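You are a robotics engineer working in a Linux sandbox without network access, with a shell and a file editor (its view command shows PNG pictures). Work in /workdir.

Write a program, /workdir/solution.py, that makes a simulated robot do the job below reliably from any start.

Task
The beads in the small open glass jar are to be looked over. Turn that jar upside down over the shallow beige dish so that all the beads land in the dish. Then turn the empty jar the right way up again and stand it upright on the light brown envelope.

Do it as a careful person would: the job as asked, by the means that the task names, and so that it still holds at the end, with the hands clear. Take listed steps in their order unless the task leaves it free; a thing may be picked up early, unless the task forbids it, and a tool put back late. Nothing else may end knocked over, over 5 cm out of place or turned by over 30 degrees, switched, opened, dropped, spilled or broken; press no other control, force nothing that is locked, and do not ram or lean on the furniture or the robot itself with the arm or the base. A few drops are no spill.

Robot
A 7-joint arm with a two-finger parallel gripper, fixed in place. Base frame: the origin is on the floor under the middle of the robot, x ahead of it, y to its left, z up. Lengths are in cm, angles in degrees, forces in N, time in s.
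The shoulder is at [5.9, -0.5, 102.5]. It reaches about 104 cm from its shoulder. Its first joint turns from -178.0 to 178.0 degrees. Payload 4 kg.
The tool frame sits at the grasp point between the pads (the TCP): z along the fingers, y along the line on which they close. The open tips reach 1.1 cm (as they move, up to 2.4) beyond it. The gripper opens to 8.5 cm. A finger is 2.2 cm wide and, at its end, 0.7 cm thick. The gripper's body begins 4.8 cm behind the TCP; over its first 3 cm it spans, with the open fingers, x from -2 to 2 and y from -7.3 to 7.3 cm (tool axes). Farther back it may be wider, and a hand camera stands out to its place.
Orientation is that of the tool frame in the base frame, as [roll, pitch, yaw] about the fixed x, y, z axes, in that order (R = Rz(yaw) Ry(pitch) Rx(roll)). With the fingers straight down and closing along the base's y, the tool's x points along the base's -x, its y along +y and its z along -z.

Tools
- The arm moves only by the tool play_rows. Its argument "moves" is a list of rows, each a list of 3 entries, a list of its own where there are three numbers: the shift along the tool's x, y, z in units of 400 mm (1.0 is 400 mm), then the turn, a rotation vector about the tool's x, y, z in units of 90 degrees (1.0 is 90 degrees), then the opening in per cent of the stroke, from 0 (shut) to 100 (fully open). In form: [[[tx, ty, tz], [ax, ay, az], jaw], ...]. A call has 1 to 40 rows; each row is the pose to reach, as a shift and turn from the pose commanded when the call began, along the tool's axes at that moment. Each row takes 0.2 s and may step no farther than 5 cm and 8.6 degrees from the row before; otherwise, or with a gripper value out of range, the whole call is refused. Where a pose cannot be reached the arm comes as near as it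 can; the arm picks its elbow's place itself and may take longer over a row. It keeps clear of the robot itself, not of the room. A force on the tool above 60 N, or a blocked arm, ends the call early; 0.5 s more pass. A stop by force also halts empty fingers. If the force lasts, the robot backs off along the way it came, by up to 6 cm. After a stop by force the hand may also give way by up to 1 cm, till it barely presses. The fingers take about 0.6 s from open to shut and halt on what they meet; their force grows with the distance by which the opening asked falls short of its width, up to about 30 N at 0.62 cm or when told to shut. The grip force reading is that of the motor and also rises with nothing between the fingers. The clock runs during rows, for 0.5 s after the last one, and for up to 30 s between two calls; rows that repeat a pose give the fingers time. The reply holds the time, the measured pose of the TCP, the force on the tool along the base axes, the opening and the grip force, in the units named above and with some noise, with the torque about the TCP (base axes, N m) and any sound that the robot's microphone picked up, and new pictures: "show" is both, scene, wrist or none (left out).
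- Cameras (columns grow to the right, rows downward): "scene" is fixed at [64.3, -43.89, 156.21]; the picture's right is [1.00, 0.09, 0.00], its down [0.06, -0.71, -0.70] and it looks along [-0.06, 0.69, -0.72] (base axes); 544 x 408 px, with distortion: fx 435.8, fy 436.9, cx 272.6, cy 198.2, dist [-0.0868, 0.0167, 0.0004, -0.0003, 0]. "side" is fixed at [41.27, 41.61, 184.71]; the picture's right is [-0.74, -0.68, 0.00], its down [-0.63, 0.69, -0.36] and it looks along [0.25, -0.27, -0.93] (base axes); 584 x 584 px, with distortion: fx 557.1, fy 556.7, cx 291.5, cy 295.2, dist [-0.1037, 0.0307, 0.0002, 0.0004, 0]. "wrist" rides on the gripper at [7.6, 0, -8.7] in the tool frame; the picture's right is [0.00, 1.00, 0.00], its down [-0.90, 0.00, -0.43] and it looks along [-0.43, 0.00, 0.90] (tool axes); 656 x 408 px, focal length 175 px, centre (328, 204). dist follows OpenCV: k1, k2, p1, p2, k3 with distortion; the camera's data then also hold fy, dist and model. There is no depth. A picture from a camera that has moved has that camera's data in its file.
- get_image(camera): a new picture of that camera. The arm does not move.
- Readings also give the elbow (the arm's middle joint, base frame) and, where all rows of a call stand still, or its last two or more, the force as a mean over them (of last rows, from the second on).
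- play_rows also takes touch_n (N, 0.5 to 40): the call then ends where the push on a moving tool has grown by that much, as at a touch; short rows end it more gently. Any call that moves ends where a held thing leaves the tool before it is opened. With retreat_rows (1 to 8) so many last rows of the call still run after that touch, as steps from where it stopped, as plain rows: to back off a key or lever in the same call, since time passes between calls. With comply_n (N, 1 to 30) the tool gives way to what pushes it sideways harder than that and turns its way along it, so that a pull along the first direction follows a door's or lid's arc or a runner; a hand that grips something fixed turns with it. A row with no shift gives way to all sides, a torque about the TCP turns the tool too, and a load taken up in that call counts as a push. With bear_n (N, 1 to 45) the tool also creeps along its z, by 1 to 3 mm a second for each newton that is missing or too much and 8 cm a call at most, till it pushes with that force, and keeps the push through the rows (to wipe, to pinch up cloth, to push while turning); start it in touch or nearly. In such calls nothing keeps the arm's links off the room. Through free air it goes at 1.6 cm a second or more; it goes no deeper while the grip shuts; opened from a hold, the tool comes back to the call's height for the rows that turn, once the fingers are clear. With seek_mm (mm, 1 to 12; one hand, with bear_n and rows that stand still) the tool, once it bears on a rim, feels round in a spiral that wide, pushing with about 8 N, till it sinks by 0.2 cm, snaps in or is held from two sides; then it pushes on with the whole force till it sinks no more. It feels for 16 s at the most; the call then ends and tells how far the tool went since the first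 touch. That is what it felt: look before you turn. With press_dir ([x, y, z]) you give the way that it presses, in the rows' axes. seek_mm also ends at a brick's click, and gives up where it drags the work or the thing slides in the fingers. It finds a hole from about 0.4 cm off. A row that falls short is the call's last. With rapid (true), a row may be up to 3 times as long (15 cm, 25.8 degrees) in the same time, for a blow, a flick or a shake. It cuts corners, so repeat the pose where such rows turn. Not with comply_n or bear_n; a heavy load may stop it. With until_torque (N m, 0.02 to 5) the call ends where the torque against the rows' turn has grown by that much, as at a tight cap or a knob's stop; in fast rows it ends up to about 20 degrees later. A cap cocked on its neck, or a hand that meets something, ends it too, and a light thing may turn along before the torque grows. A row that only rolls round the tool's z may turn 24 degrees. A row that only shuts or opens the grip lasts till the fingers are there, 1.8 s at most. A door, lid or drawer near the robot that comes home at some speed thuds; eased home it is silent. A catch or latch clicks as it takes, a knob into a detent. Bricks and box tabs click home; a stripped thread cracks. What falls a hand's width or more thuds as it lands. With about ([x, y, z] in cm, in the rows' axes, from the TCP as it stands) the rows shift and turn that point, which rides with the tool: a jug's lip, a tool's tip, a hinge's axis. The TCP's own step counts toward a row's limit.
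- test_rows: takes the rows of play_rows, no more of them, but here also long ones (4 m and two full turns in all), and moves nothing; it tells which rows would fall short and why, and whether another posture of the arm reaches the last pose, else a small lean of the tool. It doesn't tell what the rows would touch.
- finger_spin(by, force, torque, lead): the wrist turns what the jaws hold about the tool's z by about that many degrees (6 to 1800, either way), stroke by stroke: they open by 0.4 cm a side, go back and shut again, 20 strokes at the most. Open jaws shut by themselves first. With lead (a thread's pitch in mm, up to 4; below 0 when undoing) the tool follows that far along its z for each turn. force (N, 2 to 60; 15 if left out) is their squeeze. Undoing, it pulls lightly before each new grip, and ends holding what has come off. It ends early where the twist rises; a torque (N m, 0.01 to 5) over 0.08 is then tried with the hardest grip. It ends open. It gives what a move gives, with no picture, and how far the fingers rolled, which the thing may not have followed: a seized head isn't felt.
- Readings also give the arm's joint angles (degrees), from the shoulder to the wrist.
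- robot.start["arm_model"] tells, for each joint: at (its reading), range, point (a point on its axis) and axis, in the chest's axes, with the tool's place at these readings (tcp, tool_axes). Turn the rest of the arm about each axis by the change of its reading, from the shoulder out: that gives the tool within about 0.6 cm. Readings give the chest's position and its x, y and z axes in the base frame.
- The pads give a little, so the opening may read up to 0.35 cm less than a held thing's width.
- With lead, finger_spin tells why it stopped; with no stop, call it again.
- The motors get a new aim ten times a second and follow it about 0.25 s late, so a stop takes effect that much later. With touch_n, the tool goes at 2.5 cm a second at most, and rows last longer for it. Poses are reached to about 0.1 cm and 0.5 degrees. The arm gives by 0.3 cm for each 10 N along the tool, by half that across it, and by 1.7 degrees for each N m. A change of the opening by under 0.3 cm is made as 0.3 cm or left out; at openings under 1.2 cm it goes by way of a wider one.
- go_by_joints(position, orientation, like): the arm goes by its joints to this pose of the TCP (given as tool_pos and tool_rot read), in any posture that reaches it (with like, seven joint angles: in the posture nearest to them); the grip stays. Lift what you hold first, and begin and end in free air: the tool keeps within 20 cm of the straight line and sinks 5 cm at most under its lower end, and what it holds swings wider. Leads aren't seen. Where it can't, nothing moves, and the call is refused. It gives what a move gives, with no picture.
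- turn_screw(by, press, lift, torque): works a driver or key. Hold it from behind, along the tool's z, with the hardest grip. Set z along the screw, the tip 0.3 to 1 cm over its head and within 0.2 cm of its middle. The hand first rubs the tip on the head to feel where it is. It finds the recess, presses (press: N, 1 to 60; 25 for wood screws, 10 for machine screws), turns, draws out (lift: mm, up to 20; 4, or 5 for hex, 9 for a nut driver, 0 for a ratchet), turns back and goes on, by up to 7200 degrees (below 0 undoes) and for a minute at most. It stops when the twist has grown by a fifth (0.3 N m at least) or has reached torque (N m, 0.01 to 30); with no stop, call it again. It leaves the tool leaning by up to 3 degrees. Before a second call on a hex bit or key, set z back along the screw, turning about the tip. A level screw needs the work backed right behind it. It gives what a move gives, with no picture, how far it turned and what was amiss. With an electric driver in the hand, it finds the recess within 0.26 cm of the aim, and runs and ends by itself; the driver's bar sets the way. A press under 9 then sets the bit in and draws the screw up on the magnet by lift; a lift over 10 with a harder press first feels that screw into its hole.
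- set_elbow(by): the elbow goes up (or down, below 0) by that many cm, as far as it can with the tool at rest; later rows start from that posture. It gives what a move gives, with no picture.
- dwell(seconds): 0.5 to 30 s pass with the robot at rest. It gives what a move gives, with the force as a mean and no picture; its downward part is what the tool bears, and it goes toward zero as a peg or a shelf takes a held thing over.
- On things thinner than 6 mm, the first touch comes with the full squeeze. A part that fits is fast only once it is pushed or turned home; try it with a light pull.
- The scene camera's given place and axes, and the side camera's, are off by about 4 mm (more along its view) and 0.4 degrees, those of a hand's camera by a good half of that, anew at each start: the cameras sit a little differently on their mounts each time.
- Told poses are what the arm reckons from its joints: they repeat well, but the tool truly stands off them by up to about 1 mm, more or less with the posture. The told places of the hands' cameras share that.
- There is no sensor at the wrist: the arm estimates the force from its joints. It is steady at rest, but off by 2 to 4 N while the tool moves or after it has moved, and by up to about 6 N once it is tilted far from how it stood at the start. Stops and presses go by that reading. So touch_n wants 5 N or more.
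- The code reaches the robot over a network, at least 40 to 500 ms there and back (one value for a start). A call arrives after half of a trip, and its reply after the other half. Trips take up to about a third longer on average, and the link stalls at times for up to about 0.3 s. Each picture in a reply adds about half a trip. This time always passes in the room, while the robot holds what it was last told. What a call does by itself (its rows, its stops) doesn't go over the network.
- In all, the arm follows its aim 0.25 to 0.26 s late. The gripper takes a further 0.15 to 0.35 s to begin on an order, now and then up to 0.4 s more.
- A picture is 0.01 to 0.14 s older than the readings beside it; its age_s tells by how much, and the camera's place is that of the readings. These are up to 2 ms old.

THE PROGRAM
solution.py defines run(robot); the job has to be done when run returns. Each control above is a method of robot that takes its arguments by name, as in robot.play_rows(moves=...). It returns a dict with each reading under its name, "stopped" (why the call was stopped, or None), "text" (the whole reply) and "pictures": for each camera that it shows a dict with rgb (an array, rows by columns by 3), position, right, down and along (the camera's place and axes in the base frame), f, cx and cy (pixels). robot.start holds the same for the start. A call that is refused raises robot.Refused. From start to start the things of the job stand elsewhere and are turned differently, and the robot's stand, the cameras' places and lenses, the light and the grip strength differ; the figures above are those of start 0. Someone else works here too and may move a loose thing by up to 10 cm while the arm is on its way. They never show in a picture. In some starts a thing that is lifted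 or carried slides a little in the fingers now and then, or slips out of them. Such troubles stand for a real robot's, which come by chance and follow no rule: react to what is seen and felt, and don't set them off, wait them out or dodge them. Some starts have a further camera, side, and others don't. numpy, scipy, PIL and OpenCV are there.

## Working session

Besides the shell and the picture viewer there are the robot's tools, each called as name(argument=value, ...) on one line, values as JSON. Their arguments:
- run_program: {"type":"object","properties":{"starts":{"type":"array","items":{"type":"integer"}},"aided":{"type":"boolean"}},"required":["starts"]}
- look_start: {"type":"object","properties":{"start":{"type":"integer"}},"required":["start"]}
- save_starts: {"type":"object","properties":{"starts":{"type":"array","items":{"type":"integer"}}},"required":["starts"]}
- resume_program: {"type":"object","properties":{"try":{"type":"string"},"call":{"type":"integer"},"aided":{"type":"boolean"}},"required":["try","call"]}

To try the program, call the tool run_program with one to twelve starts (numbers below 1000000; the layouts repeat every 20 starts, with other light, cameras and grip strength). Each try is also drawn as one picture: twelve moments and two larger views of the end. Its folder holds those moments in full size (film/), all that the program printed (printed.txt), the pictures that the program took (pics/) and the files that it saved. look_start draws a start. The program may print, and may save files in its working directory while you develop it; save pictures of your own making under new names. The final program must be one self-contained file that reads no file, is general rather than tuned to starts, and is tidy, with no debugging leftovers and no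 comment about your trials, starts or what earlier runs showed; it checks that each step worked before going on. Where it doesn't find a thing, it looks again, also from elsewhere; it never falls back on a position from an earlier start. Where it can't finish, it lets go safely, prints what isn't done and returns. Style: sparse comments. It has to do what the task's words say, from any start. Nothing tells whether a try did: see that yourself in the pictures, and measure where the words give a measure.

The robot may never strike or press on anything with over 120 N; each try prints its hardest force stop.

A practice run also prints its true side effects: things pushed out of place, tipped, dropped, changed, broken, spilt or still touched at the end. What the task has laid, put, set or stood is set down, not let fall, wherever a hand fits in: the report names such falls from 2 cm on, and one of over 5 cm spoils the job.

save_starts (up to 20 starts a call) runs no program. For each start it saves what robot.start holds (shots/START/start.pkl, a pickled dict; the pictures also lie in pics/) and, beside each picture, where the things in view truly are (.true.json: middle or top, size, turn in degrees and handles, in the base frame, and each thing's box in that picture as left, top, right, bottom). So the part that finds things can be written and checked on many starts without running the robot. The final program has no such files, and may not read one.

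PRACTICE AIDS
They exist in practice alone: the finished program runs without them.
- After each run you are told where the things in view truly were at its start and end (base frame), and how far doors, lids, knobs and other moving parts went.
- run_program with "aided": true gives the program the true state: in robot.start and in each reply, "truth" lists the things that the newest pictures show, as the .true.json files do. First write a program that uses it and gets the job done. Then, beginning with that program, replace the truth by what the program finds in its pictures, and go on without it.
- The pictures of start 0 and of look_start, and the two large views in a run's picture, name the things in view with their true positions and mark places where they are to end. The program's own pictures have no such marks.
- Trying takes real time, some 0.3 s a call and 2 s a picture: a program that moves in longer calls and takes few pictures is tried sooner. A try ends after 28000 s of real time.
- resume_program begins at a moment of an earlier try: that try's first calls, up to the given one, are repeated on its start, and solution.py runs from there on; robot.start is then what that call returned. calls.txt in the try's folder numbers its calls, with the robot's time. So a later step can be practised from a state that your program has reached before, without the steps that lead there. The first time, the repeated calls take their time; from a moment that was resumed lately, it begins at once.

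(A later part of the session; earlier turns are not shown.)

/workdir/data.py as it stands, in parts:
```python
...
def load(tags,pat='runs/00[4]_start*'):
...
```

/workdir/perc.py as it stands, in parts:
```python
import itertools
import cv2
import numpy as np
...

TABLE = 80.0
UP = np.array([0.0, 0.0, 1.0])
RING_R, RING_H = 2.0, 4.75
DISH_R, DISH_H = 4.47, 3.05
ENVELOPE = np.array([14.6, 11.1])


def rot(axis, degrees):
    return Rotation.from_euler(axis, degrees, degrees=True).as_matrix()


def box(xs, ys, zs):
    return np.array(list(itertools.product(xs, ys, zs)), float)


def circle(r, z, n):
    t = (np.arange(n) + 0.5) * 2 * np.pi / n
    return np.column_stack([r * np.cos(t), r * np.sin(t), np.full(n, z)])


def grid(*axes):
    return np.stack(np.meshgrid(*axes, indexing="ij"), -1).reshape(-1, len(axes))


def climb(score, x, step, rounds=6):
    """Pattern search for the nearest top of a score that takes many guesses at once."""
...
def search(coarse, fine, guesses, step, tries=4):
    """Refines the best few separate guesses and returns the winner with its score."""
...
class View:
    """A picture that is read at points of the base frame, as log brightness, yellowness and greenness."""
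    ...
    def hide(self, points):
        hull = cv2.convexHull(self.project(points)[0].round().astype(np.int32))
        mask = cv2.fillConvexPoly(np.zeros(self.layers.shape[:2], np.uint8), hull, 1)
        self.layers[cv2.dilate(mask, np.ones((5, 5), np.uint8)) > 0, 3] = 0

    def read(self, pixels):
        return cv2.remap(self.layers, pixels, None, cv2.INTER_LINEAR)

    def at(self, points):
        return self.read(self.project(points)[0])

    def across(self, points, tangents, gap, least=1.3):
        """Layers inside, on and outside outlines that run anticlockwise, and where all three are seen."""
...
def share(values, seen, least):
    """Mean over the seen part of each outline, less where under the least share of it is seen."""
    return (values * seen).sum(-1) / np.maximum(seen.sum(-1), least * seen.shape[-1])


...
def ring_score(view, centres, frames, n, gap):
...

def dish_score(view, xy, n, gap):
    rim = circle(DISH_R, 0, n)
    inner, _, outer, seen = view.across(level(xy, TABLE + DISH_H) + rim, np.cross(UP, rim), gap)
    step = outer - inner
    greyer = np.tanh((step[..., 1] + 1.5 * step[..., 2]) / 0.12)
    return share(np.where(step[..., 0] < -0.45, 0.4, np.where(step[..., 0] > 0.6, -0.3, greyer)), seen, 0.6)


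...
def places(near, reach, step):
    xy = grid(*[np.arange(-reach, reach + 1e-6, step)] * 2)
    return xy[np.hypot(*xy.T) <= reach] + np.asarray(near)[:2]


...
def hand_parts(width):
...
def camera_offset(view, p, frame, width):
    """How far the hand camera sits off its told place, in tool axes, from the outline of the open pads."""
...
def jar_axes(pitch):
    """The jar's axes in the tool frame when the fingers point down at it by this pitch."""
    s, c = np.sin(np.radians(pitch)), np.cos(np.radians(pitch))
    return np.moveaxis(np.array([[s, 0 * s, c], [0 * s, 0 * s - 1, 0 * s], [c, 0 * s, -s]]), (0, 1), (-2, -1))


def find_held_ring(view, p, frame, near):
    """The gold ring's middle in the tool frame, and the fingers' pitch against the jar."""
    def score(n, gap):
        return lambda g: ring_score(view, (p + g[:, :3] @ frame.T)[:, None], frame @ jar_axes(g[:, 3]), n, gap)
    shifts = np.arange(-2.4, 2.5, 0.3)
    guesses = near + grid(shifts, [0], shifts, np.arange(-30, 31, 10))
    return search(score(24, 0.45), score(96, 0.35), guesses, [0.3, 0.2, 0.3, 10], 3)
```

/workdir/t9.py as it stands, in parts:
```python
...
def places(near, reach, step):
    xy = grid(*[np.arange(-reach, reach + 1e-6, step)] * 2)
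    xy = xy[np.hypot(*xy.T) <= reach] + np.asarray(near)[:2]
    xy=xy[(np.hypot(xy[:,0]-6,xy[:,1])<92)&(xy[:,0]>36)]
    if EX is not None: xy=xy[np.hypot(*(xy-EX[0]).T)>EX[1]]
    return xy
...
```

```bash
cd /workdir; python - <<'EOF'
s=open('perc.py').read()
s=s.replace('''import itertools
import cv2''','''"""Pours the beads from the glass jar into the dish and stands the jar on the envelope (cm, degrees)."""
import itertools

import cv2''')
s=s.replace('''TABLE = 80.0
UP = np.array([0.0, 0.0, 1.0])
RING_R, RING_H = 2.0, 4.75
DISH_R, DISH_H = 4.47, 3.05
ENVELOPE = np.array([14.6, 11.1])
''','''UP = np.array([0.0, 0.0, 1.0])
SHOULDER = np.array([6.0, 0.0])
TABLE = 80.0
JAR_R, JAR_H, LIP_R = 2.6, 6.3, 1.85
RING_R, RING_H = 2.0, 4.75
DISH_R, DISH_H = 4.47, 3.05
ENVELOPE = np.array([14.6, 11.1])

OPEN, SHUT = 100, 51
GRIP_HEIGHT, GRIP_DEPTH, GRIP_PITCH = 3.2, 0.3, 20.0
CARRY, OVER_RIM, OVER_TABLE = 4.4, 3.6, 1.0
LIP_SHORT = 1.8


class Trouble(Exception):
    """A step did not work."""
''')
s=s.replace('''    return xy[np.hypot(*xy.T) <= reach] + np.asarray(near)[:2]
''','''    xy = xy[np.hypot(*xy.T) <= reach] + np.asarray(near)[:2]
    return xy[np.hypot(*(xy - SHOULDER).T) < 95]
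''')
i=s.index('def find_held_ring')
s=s[:i]+'''def find_held_ring(view, p, frame, near):
    """The gold ring's middle in the tool frame and the fingers' pitch against the jar, with a score."""
    def placed(fits):
        return (p + fits[:, :3] @ frame.T)[:, None], frame @ jar_axes(fits[:, 3])

    def coarse(fits):
        return ring_score(view, *placed(fits), 24, 0.45)

    def fine(fits):
        return band_score(view, *placed(fits)) + 0.5 * ring_score(view, *placed(fits), 64, 0.35)
    shifts = np.arange(-2.4, 2.5, 0.3)
    best = search(coarse, fine, near + grid(shifts, [0], shifts, np.arange(-30, 31, 10)), [0.3, 0.2, 0.3, 10], 3)
    same = climb(fine, near, [0.03, 0.03, 0.03, 0.3], 1)
    return best if best[1] > same[1] + 0.1 else (near, same[1])
'''
s=s.replace('''def dish_score(''','''def band_score(view, centres, frames):
    """How sharply the two edges of the ring show."""
    total = 0
    for edge in (circle(1.82, 0.15, 64), circle(2.17, 0.1, 64)):
        turn = np.swapaxes(frames, -1, -2)
        inner, _, outer, seen = view.across(centres + edge @ turn, np.cross(UP, edge) @ turn, 0, 1.0)
        total += share(np.tanh(np.linalg.norm((inner - outer)[..., :3] * [1, 1.5, 3], axis=-1) / 0.4), seen, 0.7)
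    return total / 2


def dish_score(''')
open('head.py','w').write(s)
EOF
cat > body.py <<'EOF'


JAR = np.vstack([circle(JAR_R, z, 24) for z in (0, 2.2, 4.4)] + [circle(2.1, JAR_H, 24)])
WRIST = np.vstack([box([-5.5], [-1.8, 1.8], [-8.4, -12]), box([7.8], [-4.7, 4.7], [-14.2, -16.3]),
                   *(box([x], [-1.4, 1.4], [z]) for x, z in ((9.8, -10.3), (8.8, -8.3), (6.4, -9.3))),
                   *(circle(r, z, 16) for r, z in ((3.9, -10), (3.9, -20), (5.4, -29), (5.4, -33)))])
OPEN_HAND, SHUT_HAND = (np.vstack([WRIST, *hand_parts(width)]) for width in (8.5, 2 * JAR_R))


def polar(xy):
    x, y = xy[:2] - SHOULDER
    return np.hypot(x, y), np.degrees(np.arctan2(y, x))


def apart(a, b):
    return np.linalg.norm(a[..., :2] - b[:2], axis=-1)


def turn_between(a, b):
    return Rotation.from_matrix(a.T @ b).as_rotvec(degrees=True)


class Grasp:
    """How the jar sits between the fingers, and the tool poses that follow from it."""

    def __init__(self, fit=None):
        if fit is None:
            fit = np.r_[jar_axes(GRIP_PITCH) @ [GRIP_DEPTH, 0, RING_H - GRIP_HEIGHT], GRIP_PITCH]
        self.fit = fit
        self.axes = jar_axes(fit[3])
        self.foot = fit[:3] - RING_H * self.axes[:, 2]
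        self.jar = self.foot + JAR @ self.axes.T

    def height(self, p, frame):
        return p[2] + (self.jar @ frame[2]).min() - TABLE

    def standing(self, xy, heading, lift=0.0):
        """The jar upright over a place, leaning only as far as the hand needs to clear the table."""
        for pitch in np.arange(self.fit[3], self.fit[3] + 30, 2):
            frame = rot("z", heading) @ jar_axes(pitch).T
            if (SHUT_HAND @ frame[2]).min() > (self.jar @ frame[2]).min() + 0.5:
                break
        p = np.r_[xy[:2], TABLE] - frame @ self.foot
        return p + (lift - self.height(p, frame)) * UP, frame

    def pouring(self, dish, way, roll, tilt, lift=OVER_RIM):
        """The jar tipped toward way with its lip just short of the dish's middle, as low as is clear."""
        tipped = rot("z", way) @ rot("y", tilt)
        frame = tipped @ rot("z", roll) @ self.axes.T
        lip = np.r_[dish, TABLE] - LIP_SHORT * rot("z", way)[:, 0]
        p = lip - tipped @ [LIP_R, 0, JAR_H] - frame @ self.foot
        hand = p + SHUT_HAND @ frame.T
        floor = TABLE + np.interp(apart(hand, dish), [DISH_R + 0.8, DISH_R + 1.8], [OVER_RIM, OVER_TABLE])
        return p + max(lift - self.height(p, frame), (floor - hand[:, 2]).max()) * UP, frame


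class Arm:
    """Moves the tool through poses of the base frame and keeps the newest readings."""

    def __init__(self, robot):
        self.robot, self.jaw = robot, OPEN
        self.take(robot.start)

    def take(self, reply):
        self.reply, self.width = reply, reply["width"]
        self.p, self.frame = np.array(reply["tool_pos"], float), rot("xyz", reply["tool_rot"])

    def rows(self, poses):
        return [[((p - self.p) @ self.frame / 40).tolist(), (turn_between(self.frame, frame) / 90).tolist(), self.jaw]
                for p, frame in poses]

    def reaches(self, poses):
        return "row" not in str(self.robot.test_rows(moves=self.rows(poses))["would fall short"])

    def path(self, poses, step, turn):
        path = [(self.p, self.frame)]
        for p, frame in poses:
            p0, frame0 = path[-1]
            spin = turn_between(frame0, frame)
            n = int(max(np.linalg.norm(p - p0) / step, np.linalg.norm(spin) / turn)) + 1
            path += [(p0 + t * (p - p0), frame0 @ Rotation.from_rotvec(t * spin, degrees=True).as_matrix())
                     for t in np.arange(1, n + 1) / n]
        return path[1:]

    def move(self, poses, step=3.0, turn=6.0, **options):
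        """Goes through the poses; tells whether the tool got to the last one."""
        path = self.path(poses, step, turn)
        for i in range(0, len(path), 40):
            part = path[i:i + 40]
            self.take(self.robot.play_rows(moves=self.rows(part), **options))
            p, frame = part[-1]
            if (self.reply["stopped"] or np.linalg.norm(p - self.p) > 0.7
                    or np.linalg.norm(turn_between(frame, self.frame)) > 4):
                return False
        return True

    def grip(self, jaw):
        self.jaw = jaw
        self.take(self.robot.play_rows(moves=self.rows([(self.p, self.frame)])))

    def swing(self, p, frame):
        """Goes by the joints, to the posture with the elbow up."""
        angles = Rotation.from_matrix(frame).as_euler("xyz", degrees=True)
        like = [polar(p)[1], 10, -15, 100, 18, 52, -43]
        self.take(self.robot.go_by_joints(position=p.tolist(), orientation=angles.tolist(), like=like))

    def picture(self, camera="wrist"):
        return self.robot.get_image(camera=camera)["pictures"][camera]


LOOK_DOWN = jar_axes(64.5).T
LOOKOUTS = np.array([[44, 17, 107], [52, -8, 104], [50, 40, 104], [62, 15, 104]], float)


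class Job:
    def __init__(self, robot):
        self.robot, self.arm = robot, Arm(robot)
        self.offset = None
        self.at = {}
        self.grasp = None
        self.poured = self.stood = False

    def look(self):
        """A fresh view from the hand, with the hand and what it holds masked; also notes a slide of the jar."""
        arm = self.arm
        picture = arm.picture()
        if self.offset is None:
            both = np.mean([picture["rgb"], self.robot.start["pictures"]["wrist"]["rgb"]], 0)
            offset, score = camera_offset(View(dict(picture, rgb=both)), arm.p, arm.frame, arm.width)
            self.offset = offset if score > 0.35 else np.zeros(3)
        view = View(picture, arm.frame @ self.offset)
        if self.grasp:
            fit, score = find_held_ring(view, arm.p, arm.frame, self.grasp.fit)
            if score > 0.85:
                self.grasp = Grasp(fit)
            view.hide(arm.p + self.grasp.jar @ arm.frame.T)
        for part in hand_parts(arm.width):
            view.hide(arm.p + part @ arm.frame.T)
        return view

    def find(self, name, view, near, reach):
        """The best place for a thing, and whether the view is sure of it."""
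        if name == "jar":
            place, score = find_jar(view, near, reach, 0 if self.poured else 0.4)
            return place, score > (0.18 if self.poured else 0.42)
        place, score = (find_dish if name == "dish" else find_envelope)(view, near, reach)
        return place, score > 0.52

    def track(self, name, view):
        """How far a thing lies from where it was last seen; infinite if it is not in view."""
        place, sure = self.find(name, view, self.at[name], 12)
        if not sure:
            return np.inf
        moved, self.at[name] = apart(place, self.at[name]), place
        return moved

    def survey(self):
        missing = ["jar", "dish", "envelope"]
        for lookout in LOOKOUTS:
            self.arm.swing(lookout, LOOK_DOWN)
            view = self.look()
            for name in list(missing):
                near, reach = (self.at[name], 16) if name in self.at else (lookout, 60)
                place, sure = self.find(name, view, near, reach)
                if sure:
                    self.at[name] = place
                    missing.remove(name)
            if not missing:
                return
        if any(name not in self.at for name in missing):
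            raise Trouble("cannot see the " + " and the ".join(missing))

    def go(self, poses, **options):
        arrived = self.arm.move(poses, **options)
        if self.grasp and (self.arm.width < 2 * JAR_R - 0.55 or "left the tool" in str(self.arm.reply["stopped"])):
            self.at["jar"] = (self.arm.p + self.arm.frame @ self.grasp.foot)[:2]
            self.grasp = None
            raise Trouble("the jar slipped out of the fingers")
        if not arrived and "touch_n" not in options:
            raise Trouble(self.arm.reply["stopped"] or "a pose was out of reach")

    def carry(self, pose):
        """Takes the jar to a pose, low over the table but higher than the dish."""
        path = self.arm.path([pose], 2.5, 5)
        self.go([(p + max(0, CARRY - self.grasp.height(p, frame)) * UP, frame) for p, frame in path], step=4, turn=7)

    def heading(self, xy):
        """A way for the fingers to point at a place that the arm can reach and the dish leaves free."""
        distance, bearing = polar(xy)
        easiest = bearing - np.interp(distance, [50, 65, 85], [75, 55, 32])
        for heading in easiest + np.array([0, -12, 12, -25, 25, -40, 40, -55, 55, 70, 90, 110, 130]):
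            p, frame = Grasp().standing(xy, heading)
            poses = [(p - back * frame[:, 2], frame) for back in (8, 6, 4, 2, 0)]
            hand = np.vstack([q + OPEN_HAND @ frame.T for q, _ in poses])
            low = hand[hand[:, 2] < TABLE + OVER_RIM]
            if apart(low, self.at["dish"]).min() > DISH_R + 0.8 and self.arm.reaches(poses):
                return heading
        raise Trouble("the hand has no free way to the place")

    def pick(self):
        heading = self.heading(self.at["jar"])
        for back, up, step, slack in ((7, 8, 4, 1.5), (7, 0, 3, 1.0), (0, 0, 1.5, 0.6)):
            p, frame = Grasp().standing(self.at["jar"], heading)
            self.go([(p - back * frame[:, 2] + up * UP, frame)], step=step, turn=8)
            view = self.look()
            if self.track("jar", view) > slack:
                raise Trouble("the jar is not where it was")
            if up and 1.5 < self.track("dish", view) < np.inf:
                raise Trouble("the dish is not where it was")
        self.arm.grip(SHUT)
        if abs(self.arm.width - 2 * JAR_R) > 0.4:
            raise Trouble("the fingers did not close on the jar")
        self.grasp = Grasp()
        self.look()
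        self.go([(self.arm.p + CARRY * UP, self.arm.frame)], step=1)

    def plan_pour(self):
        """The way to tip the jar and its roll about its own axis, so that the arm can turn it right over."""
        distance, bearing = polar(self.at["dish"])
        for swerve, more in ((0, 0), (0, 12), (15, 0), (-15, 0), (15, 12), (-15, 12), (0, 25), (30, 0), (0, -15),
                             (20, 25), (-20, 25), (0, 40)):
            plan = bearing - 90 + swerve, np.clip(distance - 45, 10, 45) + more
            if self.arm.reaches([self.grasp.pouring(self.at["dish"], *plan, tilt) for tilt in range(0, 181, 15)]):
                return plan
        raise Trouble("the arm cannot turn the jar over above the dish")

    def tip(self, plan, start, end, rate, lift=OVER_RIM):
        tilts = np.linspace(start, end, int(abs(end - start) / rate) + 1)[1:]
        self.go([self.grasp.pouring(self.at["dish"], *plan, tilt, lift) for tilt in tilts], step=4, turn=7)

    def aim(self):
        """Brings the jar over the dish, tipped short of spilling, with the dish seen in place under it."""
        back = 10
        for _ in range(6):
            way, roll = plan = self.plan_pour()
            before = self.at["dish"] - back * rot("z", way)[:2, 0]
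            self.carry(self.grasp.standing(before, way + roll, CARRY))
            moved = self.track("dish", self.look())
            if moved < 2:
                self.carry(self.grasp.pouring(self.at["dish"], *plan, 70, CARRY))
                moved = self.track("dish", self.look())
            if moved < 1.5:
                self.tip(plan, 70, 95, 3)
                moved = self.track("dish", self.look())
            if moved < 1:
                return plan
            back = 18 if moved == np.inf else 10
        raise Trouble("the dish was not seen under the jar")

    def beads_in_jar(self):
        arm = self.arm
        view = View(arm.picture(), arm.frame @ self.offset)
        inside = np.vstack([circle(r, z, n) for r, n in ((0.6, 6), (1.2, 12), (1.8, 18)) for z in np.arange(1, 4.4, 0.4)])
        tint = view.at((arm.p + (self.grasp.foot + inside @ self.grasp.axes.T) @ arm.frame.T)[None])[0, :, 2]
        return np.mean(np.abs(tint - np.median(tint)) > 0.15)

    def pour(self):
        plan = self.aim()
        for start, end, rate in ((95, 135, 1.5), (135, 155, 1.2), (155, 180, 1.5)):
            self.tip(plan, start, end, rate)
            self.look()
        self.poured = True
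        self.beads_in_jar()
        self.tip(plan, 180, 70, 5, 5.5)
        self.track("dish", self.look())
        self.carry(self.grasp.standing(self.at["dish"] - 8 * rot("z", plan[0])[:2, 0], sum(plan), CARRY))

    def set_down(self, xy):
        heading = self.heading(xy)
        self.carry(self.grasp.standing(xy, heading, CARRY))
        self.look()
        for allowed in (0.4, 0.4, 1.3):
            self.go([self.grasp.standing(xy, heading, -0.8)], step=0.4, touch_n=6)
            if self.grasp.height(self.arm.p, self.arm.frame) < allowed:
                break
        else:
            raise Trouble("something is in the way under the jar")
        self.arm.grip(OPEN)
        self.grasp, self.at["jar"] = None, xy[:2]
        self.go([(self.arm.p - 8 * self.arm.frame[:, 2], self.arm.frame)], step=2)

    def place(self):
        for _ in range(3):
            goal = self.at["envelope"][:2]
            away = self.arm.p[:2] - goal
            short = goal + away * min(1, 12 / np.linalg.norm(away))
            self.carry(self.grasp.standing(short, self.heading(goal), CARRY))
            if not 2 < self.track("envelope", self.look()) < np.inf:
                break
        self.set_down(self.at["envelope"])

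    def check(self):
        """Sees that the jar stands upright and wholly on the envelope."""
        for rise in (0, 10):
            self.go([(self.arm.p + rise * UP, self.arm.frame)])
            view = self.look()
            if self.track("jar", view) > 1.5:
                raise Trouble("the jar is not standing where it was put")
        view.hide(np.r_[self.at["jar"], TABLE] + JAR)
        if self.track("envelope", view) == np.inf:
            raise Trouble("the envelope is not seen under the jar")
        x, y, turn = self.at["envelope"]
        if (np.abs((self.at["jar"] - [x, y]) @ rot("z", turn)[:2, :2]) > ENVELOPE / 2 - JAR_R).any():
            raise Trouble("the jar is not wholly on the envelope")
        self.stood = True

    def let_go(self):
        """Stands a held jar back where it was taken from, and lifts the open hand clear."""
        if self.grasp:
            self.go([(self.arm.p + 2 * UP, self.arm.frame)])
            self.set_down(self.at["jar"])
        self.arm.grip(OPEN)
        self.arm.move([(self.arm.p + 14 * UP, self.arm.frame)])

    def attempt(self):
        self.survey()
        self.pick()
        if not self.poured:
            self.pour()
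        self.place()
        self.check()


def run(robot):
    job = Job(robot)
    for _ in range(7):
        try:
            job.attempt()
            print("Done: the beads are in the dish and the jar stands on the envelope.")
            return
        except (Trouble, robot.Refused) as trouble:
            print("Trouble:", trouble)
        try:
            job.let_go()
        except (Trouble, robot.Refused) as trouble:
            print("Trouble while letting go:", trouble)
    print("Not done:", "standing the jar on the envelope." if job.poured else "pouring the beads and standing the jar.")
EOF
cat > tail.py <<'EOF'


import pickle, sys, inspect, traceback
_run = run
_notes = open('notes.txt', 'w')
_T = {}
_log = []
np.set_printoptions(precision=2, suppress=True, linewidth=200)
def _where():
    st = [f.function for f in inspect.stack()[2:9] if f.function in ('survey','pick','aim','pour','place','set_down','check','let_go','beads_in_jar','heading','plan_pour','tip','carry','verify')]
    return '/'.join(reversed(st))
def _note(*a): print(*a, file=_notes, flush=True)
class _Proxy:
    def __init__(s, r):
        s.r = r; s.start = r.start; s.Refused = r.Refused; s.last = r.start; s.n = 0
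        for t in r.start.get('truth', []): _T[t['name']] = t
        _log.append(dict(tag='start', fn='start', r=r.start, T=dict(_T), pose=(r.start['tool_pos'], r.start['tool_rot']), width=r.start['width']))
    def __getattr__(s, name):
        f = getattr(s.r, name)
        def call(**k):
            tag = _where(); r = f(**k); s.n += 1
            for t in r.get('truth', []) or []: _T[t['name']] = t
            if name == 'test_rows':
                _note(s.n, tag, 'test', str(r.get('would fall short'))[:150]); return r
            if name != 'get_image': s.last = r
            L = s.last
            if r.get('pictures'):
                _log.append(dict(tag=tag, fn=name, n=s.n, r=r, T=dict(_T), pose=(L['tool_pos'], L['tool_rot']), width=L['width']))
            if name == 'get_image':
                if 'bead jar' in _T and k['camera'] == 'wrist':
                    j = _T['bead jar']; R = rot('xyz', L['tool_rot']); ih = (np.array(j['centre']) - L['tool_pos']) @ R
                    _note(s.n, tag, 'IMG jar', j['centre'], j['tilt'], 'ih', ih.round(1), 'dish', _T['scrap dish']['centre'][:2], 'env', _T['kraft envelope']['centre'][:2])
            else:
                R = rot('xyz', r['tool_rot']); th = np.degrees(np.arccos(np.clip((R @ jar_axes(20))[2, 2], -1, 1)))
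                extra = [l[:90] for l in r['text'].split('\n') if 'sound' in l or 'reach' in l or 'heard' in l or 'thud' in l]
                _note(s.n, tag, name[:4], r['clock'], r['tool_pos'], 'th%.0f' % th, np.round(r['joint angles']).astype(int).tolist(), 'ez', r['elbow'][2], 'w', r['width'], r['grip_force'], 'F', np.round(r['wrist_force']).astype(int).tolist(), (r['stopped'] or '')[:70], *extra)
            return r
        return call
def _wrap(fn, name):
    def g(*a, **k):
        x, s = fn(*a, **k)
        err = ' err %.2f' % np.hypot(*(x[:2] - _T[name]['centre'][:2])) if name in _T else ''
        _note('     ', fn.__name__, x, 's %.2f' % s + err)
        return x, s
    return g
find_jar = _wrap(find_jar, 'bead jar'); find_dish = _wrap(find_dish, 'scrap dish'); find_envelope = _wrap(find_envelope, 'kraft envelope')
find_held_ring = _wrap(find_held_ring, ''); camera_offset = _wrap(camera_offset, '')
def run(robot):
    P = _Proxy(robot)
    try:
        _run(P)
        if EXTRA:
            a = Arm(P); a.take(P.last); a.swing(LOOKOUTS[0], LOOK_DOWN); a.picture()
    except Exception:
        traceback.print_exc(file=sys.stdout)
    finally:
        pickle.dump(_log, open('log.pkl', 'wb'))
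EOF
cat > mk.sh <<'EOF'
#!/bin/bash
cd /workdir; cat head.py body.py > job.py
if [ "$1" = final ]; then cp job.py solution.py; else (cat job.py; echo; echo "EXTRA = ${1:-0}"; cat tail.py) > solution.py; fi
python -c "import ast;ast.parse(open('solution.py').read());import job" && wc -l job.py
EOF
chmod +x mk.sh; ./mk.sh 1; python - <<'EOF'
import pickle
L=pickle.load(open('runs/004_start3/log.pkl','rb'))
r=L[1][2]; print(r['tool_rot'], r['text'])
from job import *
print(Rotation.from_matrix(LOOK_DOWN).as_euler('xyz',degrees=True))
g=Grasp(); print(g.fit,g.foot,g.standing(np.array([60,10.]),0))
for t in (0,40,70,95,120,135,150,160,165,170,180):
  print(t,[round(g.height(*g.pouring(np.array([60,0.]),-90,r,t)),1) for r in (0,10,20,30,45)])
L=pickle.load(open('runs/003_start0/log.pkl','rb'))
print([ (l[0],l[1],list(l[2])) for l in L[:3]])
EOF
```

```text
590 job.py
[179.8, -25.4, 0.0] clock: 7.9
tool_pos: [44.03, 17.02, 107.04]
tool_rot: [179.8, -25.4, 0.0]
wrist_force: [0.0, -0.1, -0.5]
mean force: [0.06, -0.13, -0.6]
ft_torque: [-0.14, -0.09, -0.03]
width: 8.5
grip_force: 0.2
joint angles: [13.4, 0.9, -21.3, 106.9, 18.5, 52.6, -43.4]
elbow: [6.49, -0.48, 144.61]
joints allow a turn about the tool's z of: [130.0, -210.0]
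chest position: [0.01, -0.0, 102.48]
chest axes: [[1.0, 0.0, 0.0], [0.0, 1.0, 0.0], [0.0, 0.0, 1.0]]
[180.  -25.5   0. ]
[ 1.55912961  0.         -0.24822344 20.        ] [-2.90441034  0.          1.37637224] (array([59.7, 10. , 83.2]), array([[ 0.34202014,  0.        ,  0.93969262],
       [ 0.        , -1.        ,  0.        ],
       [ 0.93969262,  0.        , -0.34202014]]))
0 [np.float64(3.6), np.float64(3.6), np.float64(3.6), np.float64(3.6), np.float64(3.6)]
40 [np.float64(3.6), np.float64(3.6), np.float64(3.6), np.float64(3.6), np.float64(3.6)]
70 [np.float64(3.6), np.float64(3.6), np.float64(3.6), np.float64(3.6), np.float64(4.0)]
95 [np.float64(3.6), np.float64(3.6), np.float64(3.8), np.float64(4.8), np.float64(5.2)]
120 [np.float64(3.6), np.float64(3.6), np.float64(3.6), np.float64(3.6), np.float64(3.6)]
135 [np.float64(3.6), np.float64(3.6), np.float64(3.6), np.float64(3.6), np.float64(3.7)]
150 [np.float64(5.0), np.float64(5.2), np.float64(5.4), np.float64(5.8), np.float64(6.5)]
160 [np.float64(7.1), np.float64(7.2), np.float64(7.4), np.float64(7.6), np.float64(8.1)]
165 [np.float64(8.0), np.float64(8.1), np.float64(8.3), np.float64(8.5), np.float64(8.8)]
170 [np.float64(9.0), np.float64(9.0), np.float64(9.1), np.float64(9.3), np.float64(10.1)]
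180 [np.float64(14.2), np.float64(14.2), np.float64(14.2), np.float64(14.2), np.float64(14.2)]
[('pre0', 'wrist', ['stopped', 'text', 'taken', 'truth', 'pictures']), ('pre1', 'wrist', ['stopped', 'text', 'taken', 'truth', 'pictures']), ('at', 'wrist', ['stopped', 'text', 'taken', 'truth', 'pictures'])]
```

run_program(starts=[11,13,14,15], aided=true)

```text
start 11: the program ran to its end; ended at 11 s after 3 calls; force stops 0; side effects: none; picture: runs/006_start11/film.png
truly, at the start (base frame, cm): bead jar middle [77.5, 37.9, 83.1], turned -32.0 degrees; scrap dish middle [61.5, 11.1, 81.5], turned -111.0 degrees; kraft envelope middle [68.1, 57.0, 80.0], turned 49.0 degrees
truly, at the end (base frame, cm): bead jar middle [77.5, 37.9, 83.1], turned -32.0 degrees; scrap dish middle [61.5, 11.1, 81.5], turned -111.0 degrees; kraft envelope middle [68.1, 57.0, 80.0], turned 49.0 degrees
Traceback (most recent call last):
  File "solution.py", line 643, in run
    _run(P)
    ~~~~^^^
  File "solution.py", line 581, in run
    job.attempt()
    ~~~~~~~~~~~^^
  File "solution.py", line 570, in attempt
    self.pick()
    ~~~~~~~~~^^
  File "solution.py", line 454, in pick
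    heading = self.heading(self.at["jar"])
  File "solution.py", line 449, in heading
    if apart(low, self.at["dish"]).min() > DISH_R + 0.8 and self.arm.reaches(poses):
                                                            ~~~~~~~~~~~~~~~~^^^^^^^
  File "solution.py", line 326, in reaches
    return "row" not in str(self.robot.test_rows(moves=self.rows(poses))["would fall short"])
                            ~~~~~~~~~~~~~~~~~~~~~~~~~~~~~~~~~~~~~~~~~~~~^^^^^^^^^^^^^^^^^^^^
KeyError: 'would fall short'

start 13: the program ran to its end; ended at 8 s after 3 calls; force stops 0; side effects: none; picture: runs/006_start13/film.png
truly, at the start (base frame, cm): bead jar middle [47.0, 16.2, 83.1], turned -178.0 degrees; scrap dish middle [56.6, -2.4, 81.5], turned -137.0 degrees; kraft envelope middle [55.3, 41.4, 80.0], turned -144.0 degrees
truly, at the end (base frame, cm): bead jar middle [47.0, 16.2, 83.1], turned -178.0 degrees; scrap dish middle [56.6, -2.4, 81.5], turned -137.0 degrees; kraft envelope middle [55.3, 41.4, 80.0], turned -144.0 degrees; big acorn mask middle [77.2, 27.5, 80.2], turned -80.0 degrees
Traceback (most recent call last):
  File "solution.py", line 643, in run
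    _run(P)
    ~~~~^^^
  File "solution.py", line 581, in run
    job.attempt()
    ~~~~~~~~~~~^^
  File "solution.py", line 570, in attempt
    self.pick()
    ~~~~~~~~~^^
  File "solution.py", line 454, in pick
    heading = self.heading(self.at["jar"])
  File "solution.py", line 449, in heading
    if apart(low, self.at["dish"]).min() > DISH_R + 0.8 and self.arm.reaches(poses):
                                                            ~~~~~~~~~~~~~~~~^^^^^^^
  File "solution.py", line 326, in reaches
    return "row" not in str(self.robot.test_rows(moves=self.rows(poses))["would fall short"])
                            ~~~~~~~~~~~~~~~~~~~~~~~~~~~~~~~~~~~~~~~~~~~~^^^^^^^^^^^^^^^^^^^^
KeyError: 'would fall short'

start 14: the program ran to its end; ended at 11 s after 3 calls; force stops 0; side effects: none; picture: runs/006_start14/film.png
truly, at the start (base frame, cm): bead jar middle [63.4, 12.0, 83.1], turned -131.0 degrees; scrap dish middle [74.3, 5.8, 81.5], turned 79.0 degrees; kraft envelope middle [65.6, 34.2, 80.0], turned 19.0 degrees
truly, at the end (base frame, cm): bead jar middle [63.4, 12.0, 83.1], turned -131.0 degrees; scrap dish middle [74.3, 5.8, 81.5], turned 79.0 degrees; kraft envelope middle [65.6, 34.2, 80.0], turned 19.0 degrees
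Traceback (most recent call last):
  File "solution.py", line 643, in run
    _run(P)
    ~~~~^^^
  File "solution.py", line 581, in run
    job.attempt()
    ~~~~~~~~~~~^^
  File "solution.py", line 570, in attempt
    self.pick()
    ~~~~~~~~~^^
  File "solution.py", line 454, in pick
    heading = self.heading(self.at["jar"])
  File "solution.py", line 449, in heading
    if apart(low, self.at["dish"]).min() > DISH_R + 0.8 and self.arm.reaches(poses):
                                                            ~~~~~~~~~~~~~~~~^^^^^^^
  File "solution.py", line 326, in reaches
    return "row" not in str(self.robot.test_rows(moves=self.rows(poses))["would fall short"])
                            ~~~~~~~~~~~~~~~~~~~~~~~~~~~~~~~~~~~~~~~~~~~~^^^^^^^^^^^^^^^^^^^^
KeyError: 'would fall short'

start 15: the program ran to its end; ended at 9 s after 3 calls; force stops 0; side effects: none; picture: runs/006_start15/film.png
truly, at the start (base frame, cm): bead jar middle [63.1, 27.5, 83.1], turned 49.0 degrees; scrap dish middle [60.1, -4.5, 81.5], turned 152.0 degrees; kraft envelope middle [66.6, 50.7, 80.0], turned 96.0 degrees
truly, at the end (base frame, cm): bead jar middle [63.1, 27.5, 83.1], turned 49.0 degrees; scrap dish middle [60.1, -4.5, 81.5], turned 152.0 degrees; kraft envelope middle [66.6, 50.7, 80.0], turned 96.0 degrees
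Traceback (most recent call last):
  File "solution.py", line 643, in run
    _run(P)
    ~~~~^^^
  File "solution.py", line 581, in run
    job.attempt()
    ~~~~~~~~~~~^^
  File "solution.py", line 570, in attempt
    self.pick()
    ~~~~~~~~~^^
  File "solution.py", line 454, in pick
    heading = self.heading(self.at["jar"])
  File "solution.py", line 449, in heading
    if apart(low, self.at["dish"]).min() > DISH_R + 0.8 and self.arm.reaches(poses):
                                                            ~~~~~~~~~~~~~~~~^^^^^^^
  File "solution.py", line 326, in reaches
    return "row" not in str(self.robot.test_rows(moves=self.rows(poses))["would fall short"])
                            ~~~~~~~~~~~~~~~~~~~~~~~~~~~~~~~~~~~~~~~~~~~~^^^^^^^^^^^^^^^^^^^^
KeyError: 'would fall short'
```

```bash
cd /workdir; python - <<'EOF'
s=open('body.py').read()
s=s.replace('''return "row" not in str(self.robot.test_rows(moves=self.rows(poses))["would fall short"])''','''return not self.robot.test_rows(moves=self.rows(poses)).get("would fall short")''')
open('body.py','w').write(s)
s=open('tail.py').read()
s=s.replace("str(r.get('would fall short'))[:150]","r['text'][:200].replace('\\n',' | ')")
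open('tail.py','w').write(s)
EOF
./mk.sh 1
```

```text
590 job.py
```

run_program(starts=[11,13,14,15], aided=true)

```text
start 11: the program ran to its end; ended at 75 s after 44 calls; force stops 0; side effects: none; picture: runs/007_start11/film.png
truly, at the start (base frame, cm): bead jar middle [77.5, 37.9, 83.1], turned -32.0 degrees; scrap dish middle [61.5, 11.1, 81.5], turned -111.0 degrees; kraft envelope middle [68.1, 57.0, 80.0], turned 49.0 degrees
truly, at the end (base frame, cm): bead jar middle [68.2, 57.1, 83.2], turned -5.0 degrees; scrap dish middle [61.5, 11.1, 81.5], turned -111.0 degrees; kraft envelope middle [68.1, 57.0, 80.0], turned 49.0 degrees
truly, parts that move: clear press lid turns from 0 (shut) to 180 (open) degrees: -0 at the start, -0 to -0 on the way, -0 at the end; tweezers leg turns from 0 (shut) to 4 (open) degrees: -0 at the start, -0 to -0 on the way, -0 at the end
Done: the beads are in the dish and the jar stands on the envelope.

start 13: the program ran to its end; ended at 86 s after 44 calls; force stops 0; side effects: none; picture: runs/007_start13/film.png
truly, at the start (base frame, cm): bead jar middle [47.0, 16.2, 83.1], turned -178.0 degrees; scrap dish middle [56.6, -2.4, 81.5], turned -137.0 degrees; kraft envelope middle [55.3, 41.4, 80.0], turned -144.0 degrees
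truly, at the end (base frame, cm): bead jar middle [55.5, 41.4, 83.2], turned -139.0 degrees; scrap dish middle [56.6, -2.4, 81.5], turned -137.0 degrees; kraft envelope middle [55.3, 41.4, 80.0], turned -144.0 degrees; big acorn mask middle [77.2, 27.5, 80.2], turned -80.0 degrees
truly, parts that move: tweezers leg turns from 0 (shut) to 4 (open) degrees: -0 at the start, -0 to -0 on the way, -0 at the end; clear press lid turns from 0 (shut) to 180 (open) degrees: -0 at the start, -0 to -0 on the way, -0 at the end
Done: the beads are in the dish and the jar stands on the envelope.

start 14: the program ran to its end; ended at 69 s after 44 calls; force stops 0; side effects: none; picture: runs/007_start14/film.png
truly, at the start (base frame, cm): bead jar middle [63.4, 12.0, 83.1], turned -131.0 degrees; scrap dish middle [74.3, 5.8, 81.5], turned 79.0 degrees; kraft envelope middle [65.6, 34.2, 80.0], turned 19.0 degrees
truly, at the end (base frame, cm): bead jar middle [65.7, 33.9, 83.2], turned -100.0 degrees; scrap dish middle [74.3, 5.8, 81.5], turned 79.0 degrees; kraft envelope middle [65.6, 34.2, 80.0], turned 19.0 degrees
truly, parts that move: tweezers leg turns from 0 (shut) to 4 (open) degrees: -0 at the start, -0 to -0 on the way, -0 at the end; clear press lid turns from 0 (shut) to 180 (open) degrees: -0 at the start, -0 to -0 on the way, -0 at the end
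Done: the beads are in the dish and the jar stands on the envelope.

start 15: the program ran to its end; ended at 112 s after 74 calls; force stops 0; side effects: none; picture: runs/007_start15/film.png
truly, at the start (base frame, cm): bead jar middle [63.1, 27.5, 83.1], turned 49.0 degrees; scrap dish middle [60.1, -4.5, 81.5], turned 152.0 degrees; kraft envelope middle [66.6, 50.7, 80.0], turned 96.0 degrees
truly, at the end (base frame, cm): bead jar middle [66.6, 50.8, 83.2], turned 76.0 degrees; scrap dish middle [60.1, -4.5, 81.5], turned 152.0 degrees; kraft envelope middle [66.6, 50.7, 80.0], turned 96.0 degrees
truly, parts that move: tweezers leg turns from 0 (shut) to 4 (open) degrees: -0 at the start, -0 to -0 on the way, -0 at the end; clear press lid turns from 0 (shut) to 180 (open) degrees: -0 at the start, -0 to -0 on the way, -0 at the end
Trouble: the jar slipped out of the fingers
Trouble: the jar slipped out of the fingers
Done: the beads are in the dish and the jar stands on the envelope.
```

```bash
cd /workdir; cut -c1-200 runs/007_start15/notes.txt; sed -n 4,12p runs/007_start13/notes.txt | cut -c1-220
```

```text
1 survey go_b 7.4 [43.99, 17.01, 106.95] th45 [16, 1, -18, 107, 18, 52, -43] ez 144.6 w 8.53 0.0 F [0, 1, 2] 
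2 survey IMG jar [63.1, 27.5, 83.1] 0 ih [  7.1 -10.6  29.7] dish [60.1, -4.5] env [66.6, 50.7]
      camera_offset [0.09 0.08 0.01] s 0.75
      find_jar [63.22 27.82] s 0.84 err 0.34
      find_dish [60.16 -4.3 ] s 0.79 err 0.21
      find_envelope [66.63 51.01 96.25] s 0.84 err 0.31
3 pick/heading test every row is in reach
4 pick play 11.4 [57.31, 31.44, 93.68] th0 [69, 52, 15, 88, 68, 67, -136] ez 127.99 w 8.53 0.0 F [-2, 0, 2] 
5 pick IMG jar [63.1, 27.5, 83.1] 0 ih [-7.5  0.5 10.2] dish [60.1, -4.5] env [66.6, 50.7]
      find_jar [63.26 27.5 ] s 0.92 err 0.16
      find_dish [60.16 -4.26] s 0.78 err 0.25
6 pick play 12.8 [57.45, 30.94, 85.67] th0 [69, 61, 15, 88, 69, 63, -144] ez 122.5 w 8.53 0.0 F [-1, 0, 3] 
7 pick IMG jar [63.1, 27.5, 83.1] 0 ih [-0.2  0.1  7.1] dish [60.1, -4.5] env [66.6, 50.7]
      find_jar [63.03 27.57] s 1.01 err 0.10
8 pick play 14.7 [62.75, 27.72, 83.13] th0 [64, 65, 18, 87, 73, 58, -146] ez 120.21 w 8.53 0.0 F [-1, 0, 3] 
9 pick IMG jar [63.1, 27.5, 83.1] 0 ih [0.1 0.  0.4] dish [60.1, -4.5] env [66.6, 50.7]
      find_jar [63.16 27.54] s 1.25 err 0.07
10 pick play 16.9 [62.71, 27.76, 83.16] th0 [64, 65, 18, 87, 73, 57, -145] ez 120.41 w 5.08 19.3 F [-1, 0, 3] 
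11 pick IMG jar [63.1, 27.4, 83.2] 0 ih [0.2 0.1 0.5] dish [60.1, -4.5] env [66.6, 50.7]
      find_held_ring [ 1.56  0.   -0.25 20.  ] s 1.25
12 pick play 19.2 [62.76, 27.77, 87.61] th0 [64, 59, 18, 88, 73, 58, -141] ez 123.78 w 4.37 0.4 F [0, 0, 3] stopped in row 5: the held thing left the tool; the commanded pose is 
13 let_go play 20.2 [62.76, 27.77, 87.61] th0 [64, 59, 18, 88, 73, 58, -141] ez 123.78 w 8.53 0.1 F [0, 0, 3] 
14 let_go play 21.9 [62.69, 27.75, 101.59] th0 [63, 45, 17, 87, 69, 64, -124] ez 132.3 w 8.53 0.1 F [-1, 1, 2] 
15 survey go_b 26.8 [43.97, 16.96, 106.98] th45 [22, 0, -12, 108, 18, 52, -43] ez 144.61 w 8.53 0.1 F [0, 1, 1] 
16 survey IMG jar [63.3, 27.6, 83.1] 0 ih [  7.1 -10.6  29.9] dish [60.1, -4.5] env [66.6, 50.7]
      find_jar [63.41 27.89] s 0.87 err 0.31
      find_dish [60.18 -4.36] s 0.79 err 0.16
      find_envelope [66.64 50.93 96.25] s 0.83 err 0.23
17 pick/heading test every row is in reach
18 pick play 29.9 [57.47, 31.56, 93.54] th0 [69, 53, 15, 88, 68, 66, -135] ez 127.91 w 8.53 0.0 F [-1, 2, 1] 
19 pick IMG jar [63.3, 27.6, 83.1] 0 ih [-7.4  0.4 10.2] dish [60.1, -4.5] env [66.6, 50.7]
      find_jar [63.54 27.67] s 0.92 err 0.25
      find_dish [60.29 -4.32] s 0.79 err 0.26
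20 pick play 31.3 [57.69, 31.06, 85.66] th0 [69, 61, 16, 88, 70, 63, -144] ez 122.5 w 8.53 0.2 F [-1, 1, 3] 
21 pick IMG jar [63.3, 27.6, 83.1] 0 ih [-0.2  0.1  7.1] dish [60.1, -4.5] env [66.6, 50.7]
      find_jar [63.37 27.67] s 0.99 err 0.10
22 pick play 33.2 [63.08, 27.86, 83.12] th0 [64, 65, 18, 87, 74, 57, -146] ez 120.07 w 8.53 0.0 F [-2, 0, 3] 
23 pick IMG jar [63.3, 27.6, 83.1] 0 ih [0.1 0.1 0.3] dish [60.1, -4.5] env [66.6, 50.7]
      find_jar [63.37 27.67] s 1.25 err 0.10
24 pick play 35.1 [63.05, 27.85, 83.15] th0 [64, 65, 18, 87, 74, 57, -146] ez 120.2 w 4.99 20.4 F [-2, 0, 3] 
25 pick IMG jar [63.3, 27.6, 83.1] 0 ih [0.1 0.1 0.3] dish [60.1, -4.5] env [66.6, 50.7]
      find_held_ring [ 1.56  0.   -0.25 20.  ] s 1.25
26 pick play 37.5 [63.1, 27.77, 87.54] th0 [64, 60, 18, 88, 73, 58, -142] ez 123.51 w 4.37 0.4 F [0, 0, 3] stopped in row 5: the held thing left the tool; the commanded pose is 
27 let_go play 39.0 [63.09, 27.76, 87.52] th0 [64, 60, 18, 88, 73, 58, -142] ez 123.51 w 8.53 0.1 F [0, 0, 3] 
28 let_go play 40.6 [63.06, 27.76, 101.6] th0 [63, 45, 18, 87, 69, 63, -125] ez 132.1 w 8.53 0.1 F [-2, 0, 2] 
29 survey go_b 45.5 [43.99, 16.99, 106.99] th45 [22, 0, -12, 107, 18, 52, -43] ez 144.62 w 8.53 0.0 F [0, 1, 1] 
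30 survey IMG jar [64.4, 26.8, 83.1] 0 ih [ 8.1 -9.9 30.3] dish [60.1, -4.5] env [66.6, 50.7]
      find_jar [64.46 27.07] s 0.80 err 0.28
      find_dish [60.15 -4.39] s 0.79 err 0.12
      find_envelope [66.64 50.94 96.25] s 0.84 err 0.24
31 pick/heading test every row is in reach
32 pick play 48.5 [58.51, 30.69, 93.75] th0 [71, 53, 22, 89, 65, 62, -134] ez 127.59 w 8.53 0.0 F [-2, 0, 3] 
33 pick IMG jar [64.4, 26.8, 83.1] 0 ih [-7.6  0.4 10.3] dish [60.1, -4.5] env [66.6, 50.7]
      find_jar [64.45 26.9 ] s 0.90 err 0.11
      find_dish [60.26 -4.16] s 0.79 err 0.37
34 pick play 50.0 [58.59, 30.42, 85.54] th0 [72, 62, 22, 88, 66, 58, -142] ez 121.71 w 8.53 0.1 F [-1, 1, 3] 
35 pick IMG jar [64.4, 26.8, 83.1] 0 ih [0.  0.2 7.3] dish [60.1, -4.5] env [66.6, 50.7]
      find_jar [64.43 26.82] s 1.05 err 0.04
36 pick play 51.8 [64.11, 27.0, 83.06] th0 [66, 66, 24, 87, 69, 52, -143] ez 119.41 w 8.53 0.0 F [-1, 1, 3] 
37 pick IMG jar [64.4, 26.8, 83.1] 0 ih [0.2 0.  0.3] dish [60.1, -4.5] env [66.6, 50.7]
      find_jar [64.45 26.79] s 1.24 err 0.05
38 pick play 54.0 [64.08, 26.92, 83.14] th0 [66, 66, 24, 87, 69, 52, -143] ez 119.51 w 4.99 19.4 F [-1, 1, 2] 
39 pick IMG jar [64.2, 26.7, 83.2] 0 ih [0.1 0.1 0.2] dish [60.1, -4.5] env [66.6, 50.7]
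      find_held_ring [ 1.56  0.   -0.25 20.  ] s 1.26
40 pick play 55.9 [64.03, 26.97, 87.53] th0 [66, 61, 24, 88, 69, 53, -139] ez 122.89 w 4.99 18.9 F [0, 1, 0] 
41 pour/aim/plan_pour test every row is in reach
42 pour/aim/carry play 58.8 [61.02, 6.18, 87.67] th0 [44, 69, 24, 63, 39, 87, -129] ez 117.39 w 4.99 18.2 F [-1, -2, 2] 
43 pour/aim IMG jar [61.0, 5.9, 87.6] 3 ih [0.  0.  0.3] dish [60.1, -4.5] env [66.6, 50.7]
      find_held_ring [ 1.56  0.   -0.25 20.  ] s 1.03
      find_dish [60.15 -4.54] s 0.64 err 0.06
44 pour/aim/carry play 62.5 [60.57, 0.89, 88.2] th70 [-1, 35, -3, 91, 4, 45, -95] ez 136.99 w 4.99 18.8 F [0, 0, 1] 
45 pour/aim IMG jar [60.5, 0.9, 87.9] 66 ih [-0.   0.1  0.3] dish [60.1, -4.5] env [66.6, 50.7]
      find_held_ring [ 1.56  0.   -0.25 20.  ] s 1.30
      find_dish [60.23 -4.54] s 0.85 err 0.13
46 pour/aim/tip play 65.0 [60.54, 0.1, 86.59] th95 [-29, 42, -24, 92, -15, 43, -70] ez 134.01 w 4.99 19.3 F [-1, 1, 0] 
47 pour/aim IMG jar [60.5, 0.2, 86.3] 91 ih [0.  0.1 0.3] dish [60.1, -4.5] env [66.6, 50.7]
      find_held_ring [ 1.56  0.   -0.25 20.  ] s 1.37
      find_dish [60.19 -4.65] s 0.77 err 0.17
48 pour/tip play 71.1 [60.35, -2.26, 87.48] th135 [-53, 67, -40, 81, -30, 62, -50] ez 119.6 w 4.99 18.9 F [0, -1, 0] 
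49 pour IMG jar [60.3, -2.0, 87.4] 131 ih [-0.   0.1  0.3] dish [60.1, -4.5] env [66.6, 50.7]
      find_held_ring [ 1.56  0.   -0.25 20.  ] s 1.41
50 pour/tip play 75.4 [60.18, -3.44, 90.08] th155 [-57, 78, -45, 75, -35, 74, -47] ez 111.61 w 4.99 18.5 F [-1, 0, -1] 
51 pour IMG jar [60.2, -3.2, 90.0] 151 ih [0.1 0.  0.2] dish [60.1, -4.5] env [66.6, 50.7]
      find_held_ring [ 1.56  0.   -0.25 20.  ] s 1.43
52 pour/tip play 79.5 [60.07, -5.03, 97.21] th180 [-59, 88, -52, 72, -44, 85, -50] ez 104.28 w 4.99 18.3 F [0, -2, 1] 
53 pour IMG jar [60.1, -4.8, 97.3] 176 ih [-0.   0.   0.2] dish [60.1, -4.5] env [66.6, 50.7]
      find_held_ring [ 1.56  0.   -0.25 20.  ] s 1.41
54 pour/beads_in_jar IMG jar [60.1, -4.8, 97.3] 176 ih [-0.   0.   0.2] dish [60.1, -4.5] env [66.6, 50.7]
55 pour/tip play 85.0 [60.62, 0.83, 89.35] th70 [-3, 34, -6, 90, 6, 47, -97] ez 137.41 w 4.99 18.6 F [-1, 0, 1] 
56 pour IMG jar [60.5, 0.7, 89.1] 68 ih [0.1 0.2 0.2] dish [60.1, -4.5] env [66.6, 50.7]
      find_held_ring [ 1.56  0.   -0.25 20.  ] s 1.23
      find_dish [60.19 -4.5 ] s 0.85 err 0.09
57 pour/carry play 88.9 [60.81, 3.86, 87.6] th0 [43, 67, 23, 68, 41, 84, -131] ez 118.59 w 4.99 18.2 F [-2, -3, 2] 
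58 place/heading test every row is in reach
59 place/carry play 93.4 [64.75, 38.93, 87.64] th0 [68, 57, 25, 100, 115, 39, -167] ez 124.9 w 4.99 18.5 F [-2, 0, 1] 
60 place IMG jar [64.9, 38.9, 87.8] 2 ih [0.2 0.  0.1] dish [60.1, -4.5] env [66.6, 50.7]
      find_held_ring [ 1.77  0.   -0.72 21.25] s 1.20
      find_envelope [66.67 50.8  96.25] s 0.73 err 0.12
61 place/set_down/heading test every row is in reach
62 place/set_down/carry play 95.6 [66.7, 50.83, 87.18] th1 [68, 65, 21, 73, 85, 39, -133] ez 120.1 w 4.99 18.4 F [-1, -1, 1] 
63 place/set_down IMG jar [66.8, 50.8, 87.3] 1 ih [0.1 0.  0. ] dish [60.1, -4.5] env [66.6, 50.7]
      find_held_ring [ 1.77  0.   -0.72 21.25] s 1.11
64 place/set_down play 99.1 [66.76, 50.86, 83.27] th1 [68, 69, 22, 72, 87, 39, -138] ez 117.1 w 4.99 18.2 F [0, 0, 2] stopped in row 13: the force on the tool changed by as much as was ask
65 place/set_down play 100.3 [66.7, 50.85, 83.27] th1 [68, 69, 22, 72, 87, 39, -138] ez 117.19 w 4.99 18.4 F [-1, -1, 2] stopped in row 3: the force on the tool changed by as much as was aske
66 place/set_down play 101.7 [66.73, 50.86, 83.26] th1 [68, 69, 22, 72, 87, 39, -138] ez 117.11 w 4.99 18.5 F [-1, -1, 2] stopped in row 3: the force on the tool changed by as much as was aske
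67 place/set_down play 102.9 [66.73, 50.83, 83.25] th2 [68, 69, 22, 72, 87, 39, -137] ez 117.29 w 8.53 0.0 F [-1, -1, 1] 
68 place/set_down play 104.3 [59.23, 50.67, 86.2] th2 [76, 63, 21, 82, 86, 43, -141] ez 121.69 w 8.53 0.1 F [0, 1, 3] 
69 check play 105.1 [59.28, 50.69, 86.13] th2 [76, 63, 21, 82, 86, 43, -141] ez 121.6 w 8.53 0.0 F [0, 1, 3] 
70 check IMG jar [66.6, 50.8, 83.2] 0 ih [-0.   0.   7.9] dish [60.1, -4.5] env [66.6, 50.7]
      find_jar [66.86 50.91] s 0.75 err 0.28
71 check play 106.9 [59.32, 50.6, 96.18] th2 [74, 52, 19, 82, 81, 44, -127] ez 128.29 w 8.53 0.0 F [-1, 1, 2] 
72 check IMG jar [66.6, 50.8, 83.2] 0 ih [-9.4 -0.1 11.5] dish [60.1, -4.5] env [66.6, 50.7]
      find_jar [66.78 51.01] s 0.48 err 0.27
      find_envelope [66.53 50.82 96.25] s 0.89 err 0.14
73  go_b 112.2 [44.01, 16.98, 106.99] th44 [23, 0, -12, 108, 18, 52, -43] ez 144.61 w 8.53 0.1 F [0, 0, 2] 
74  IMG jar [66.6, 50.8, 83.2] 0 ih [  9.8 -33.9  31.2] dish [60.1, -4.5] env [66.6, 50.7]
      find_jar [46.89 16.04] s 0.62 err 0.19
      find_dish [56.64 -2.24] s 0.74 err 0.17
      find_envelope [55.26 41.42 36.25] s 0.83 err 0.05
3 pick/heading test every row is in reach
4 pick play 11.4 [42.82, 21.66, 93.57] th0 [74, 49, 13, 98, 49, 82, -147] ez 130.0 w 8.51 0.1 F [-1, 0, -2] 
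5 pick IMG jar [47.0, 16.2, 83.1] 0 ih [-7.5 -0.  10. ] dish [56.6, -2.4] env [55.3, 41.4]
      find_jar [47.11 16.36] s 0.74 err 0.20
      find_dish [56.41 -1.9 ] s 0.77 err 0.53
6 pick play 13.6 [43.02, 21.73, 85.57] th0 [74, 59, 12, 96, 48, 77, -152] ez 124.18 w 8.51 0.0 F [-2, 0, -1] 
```

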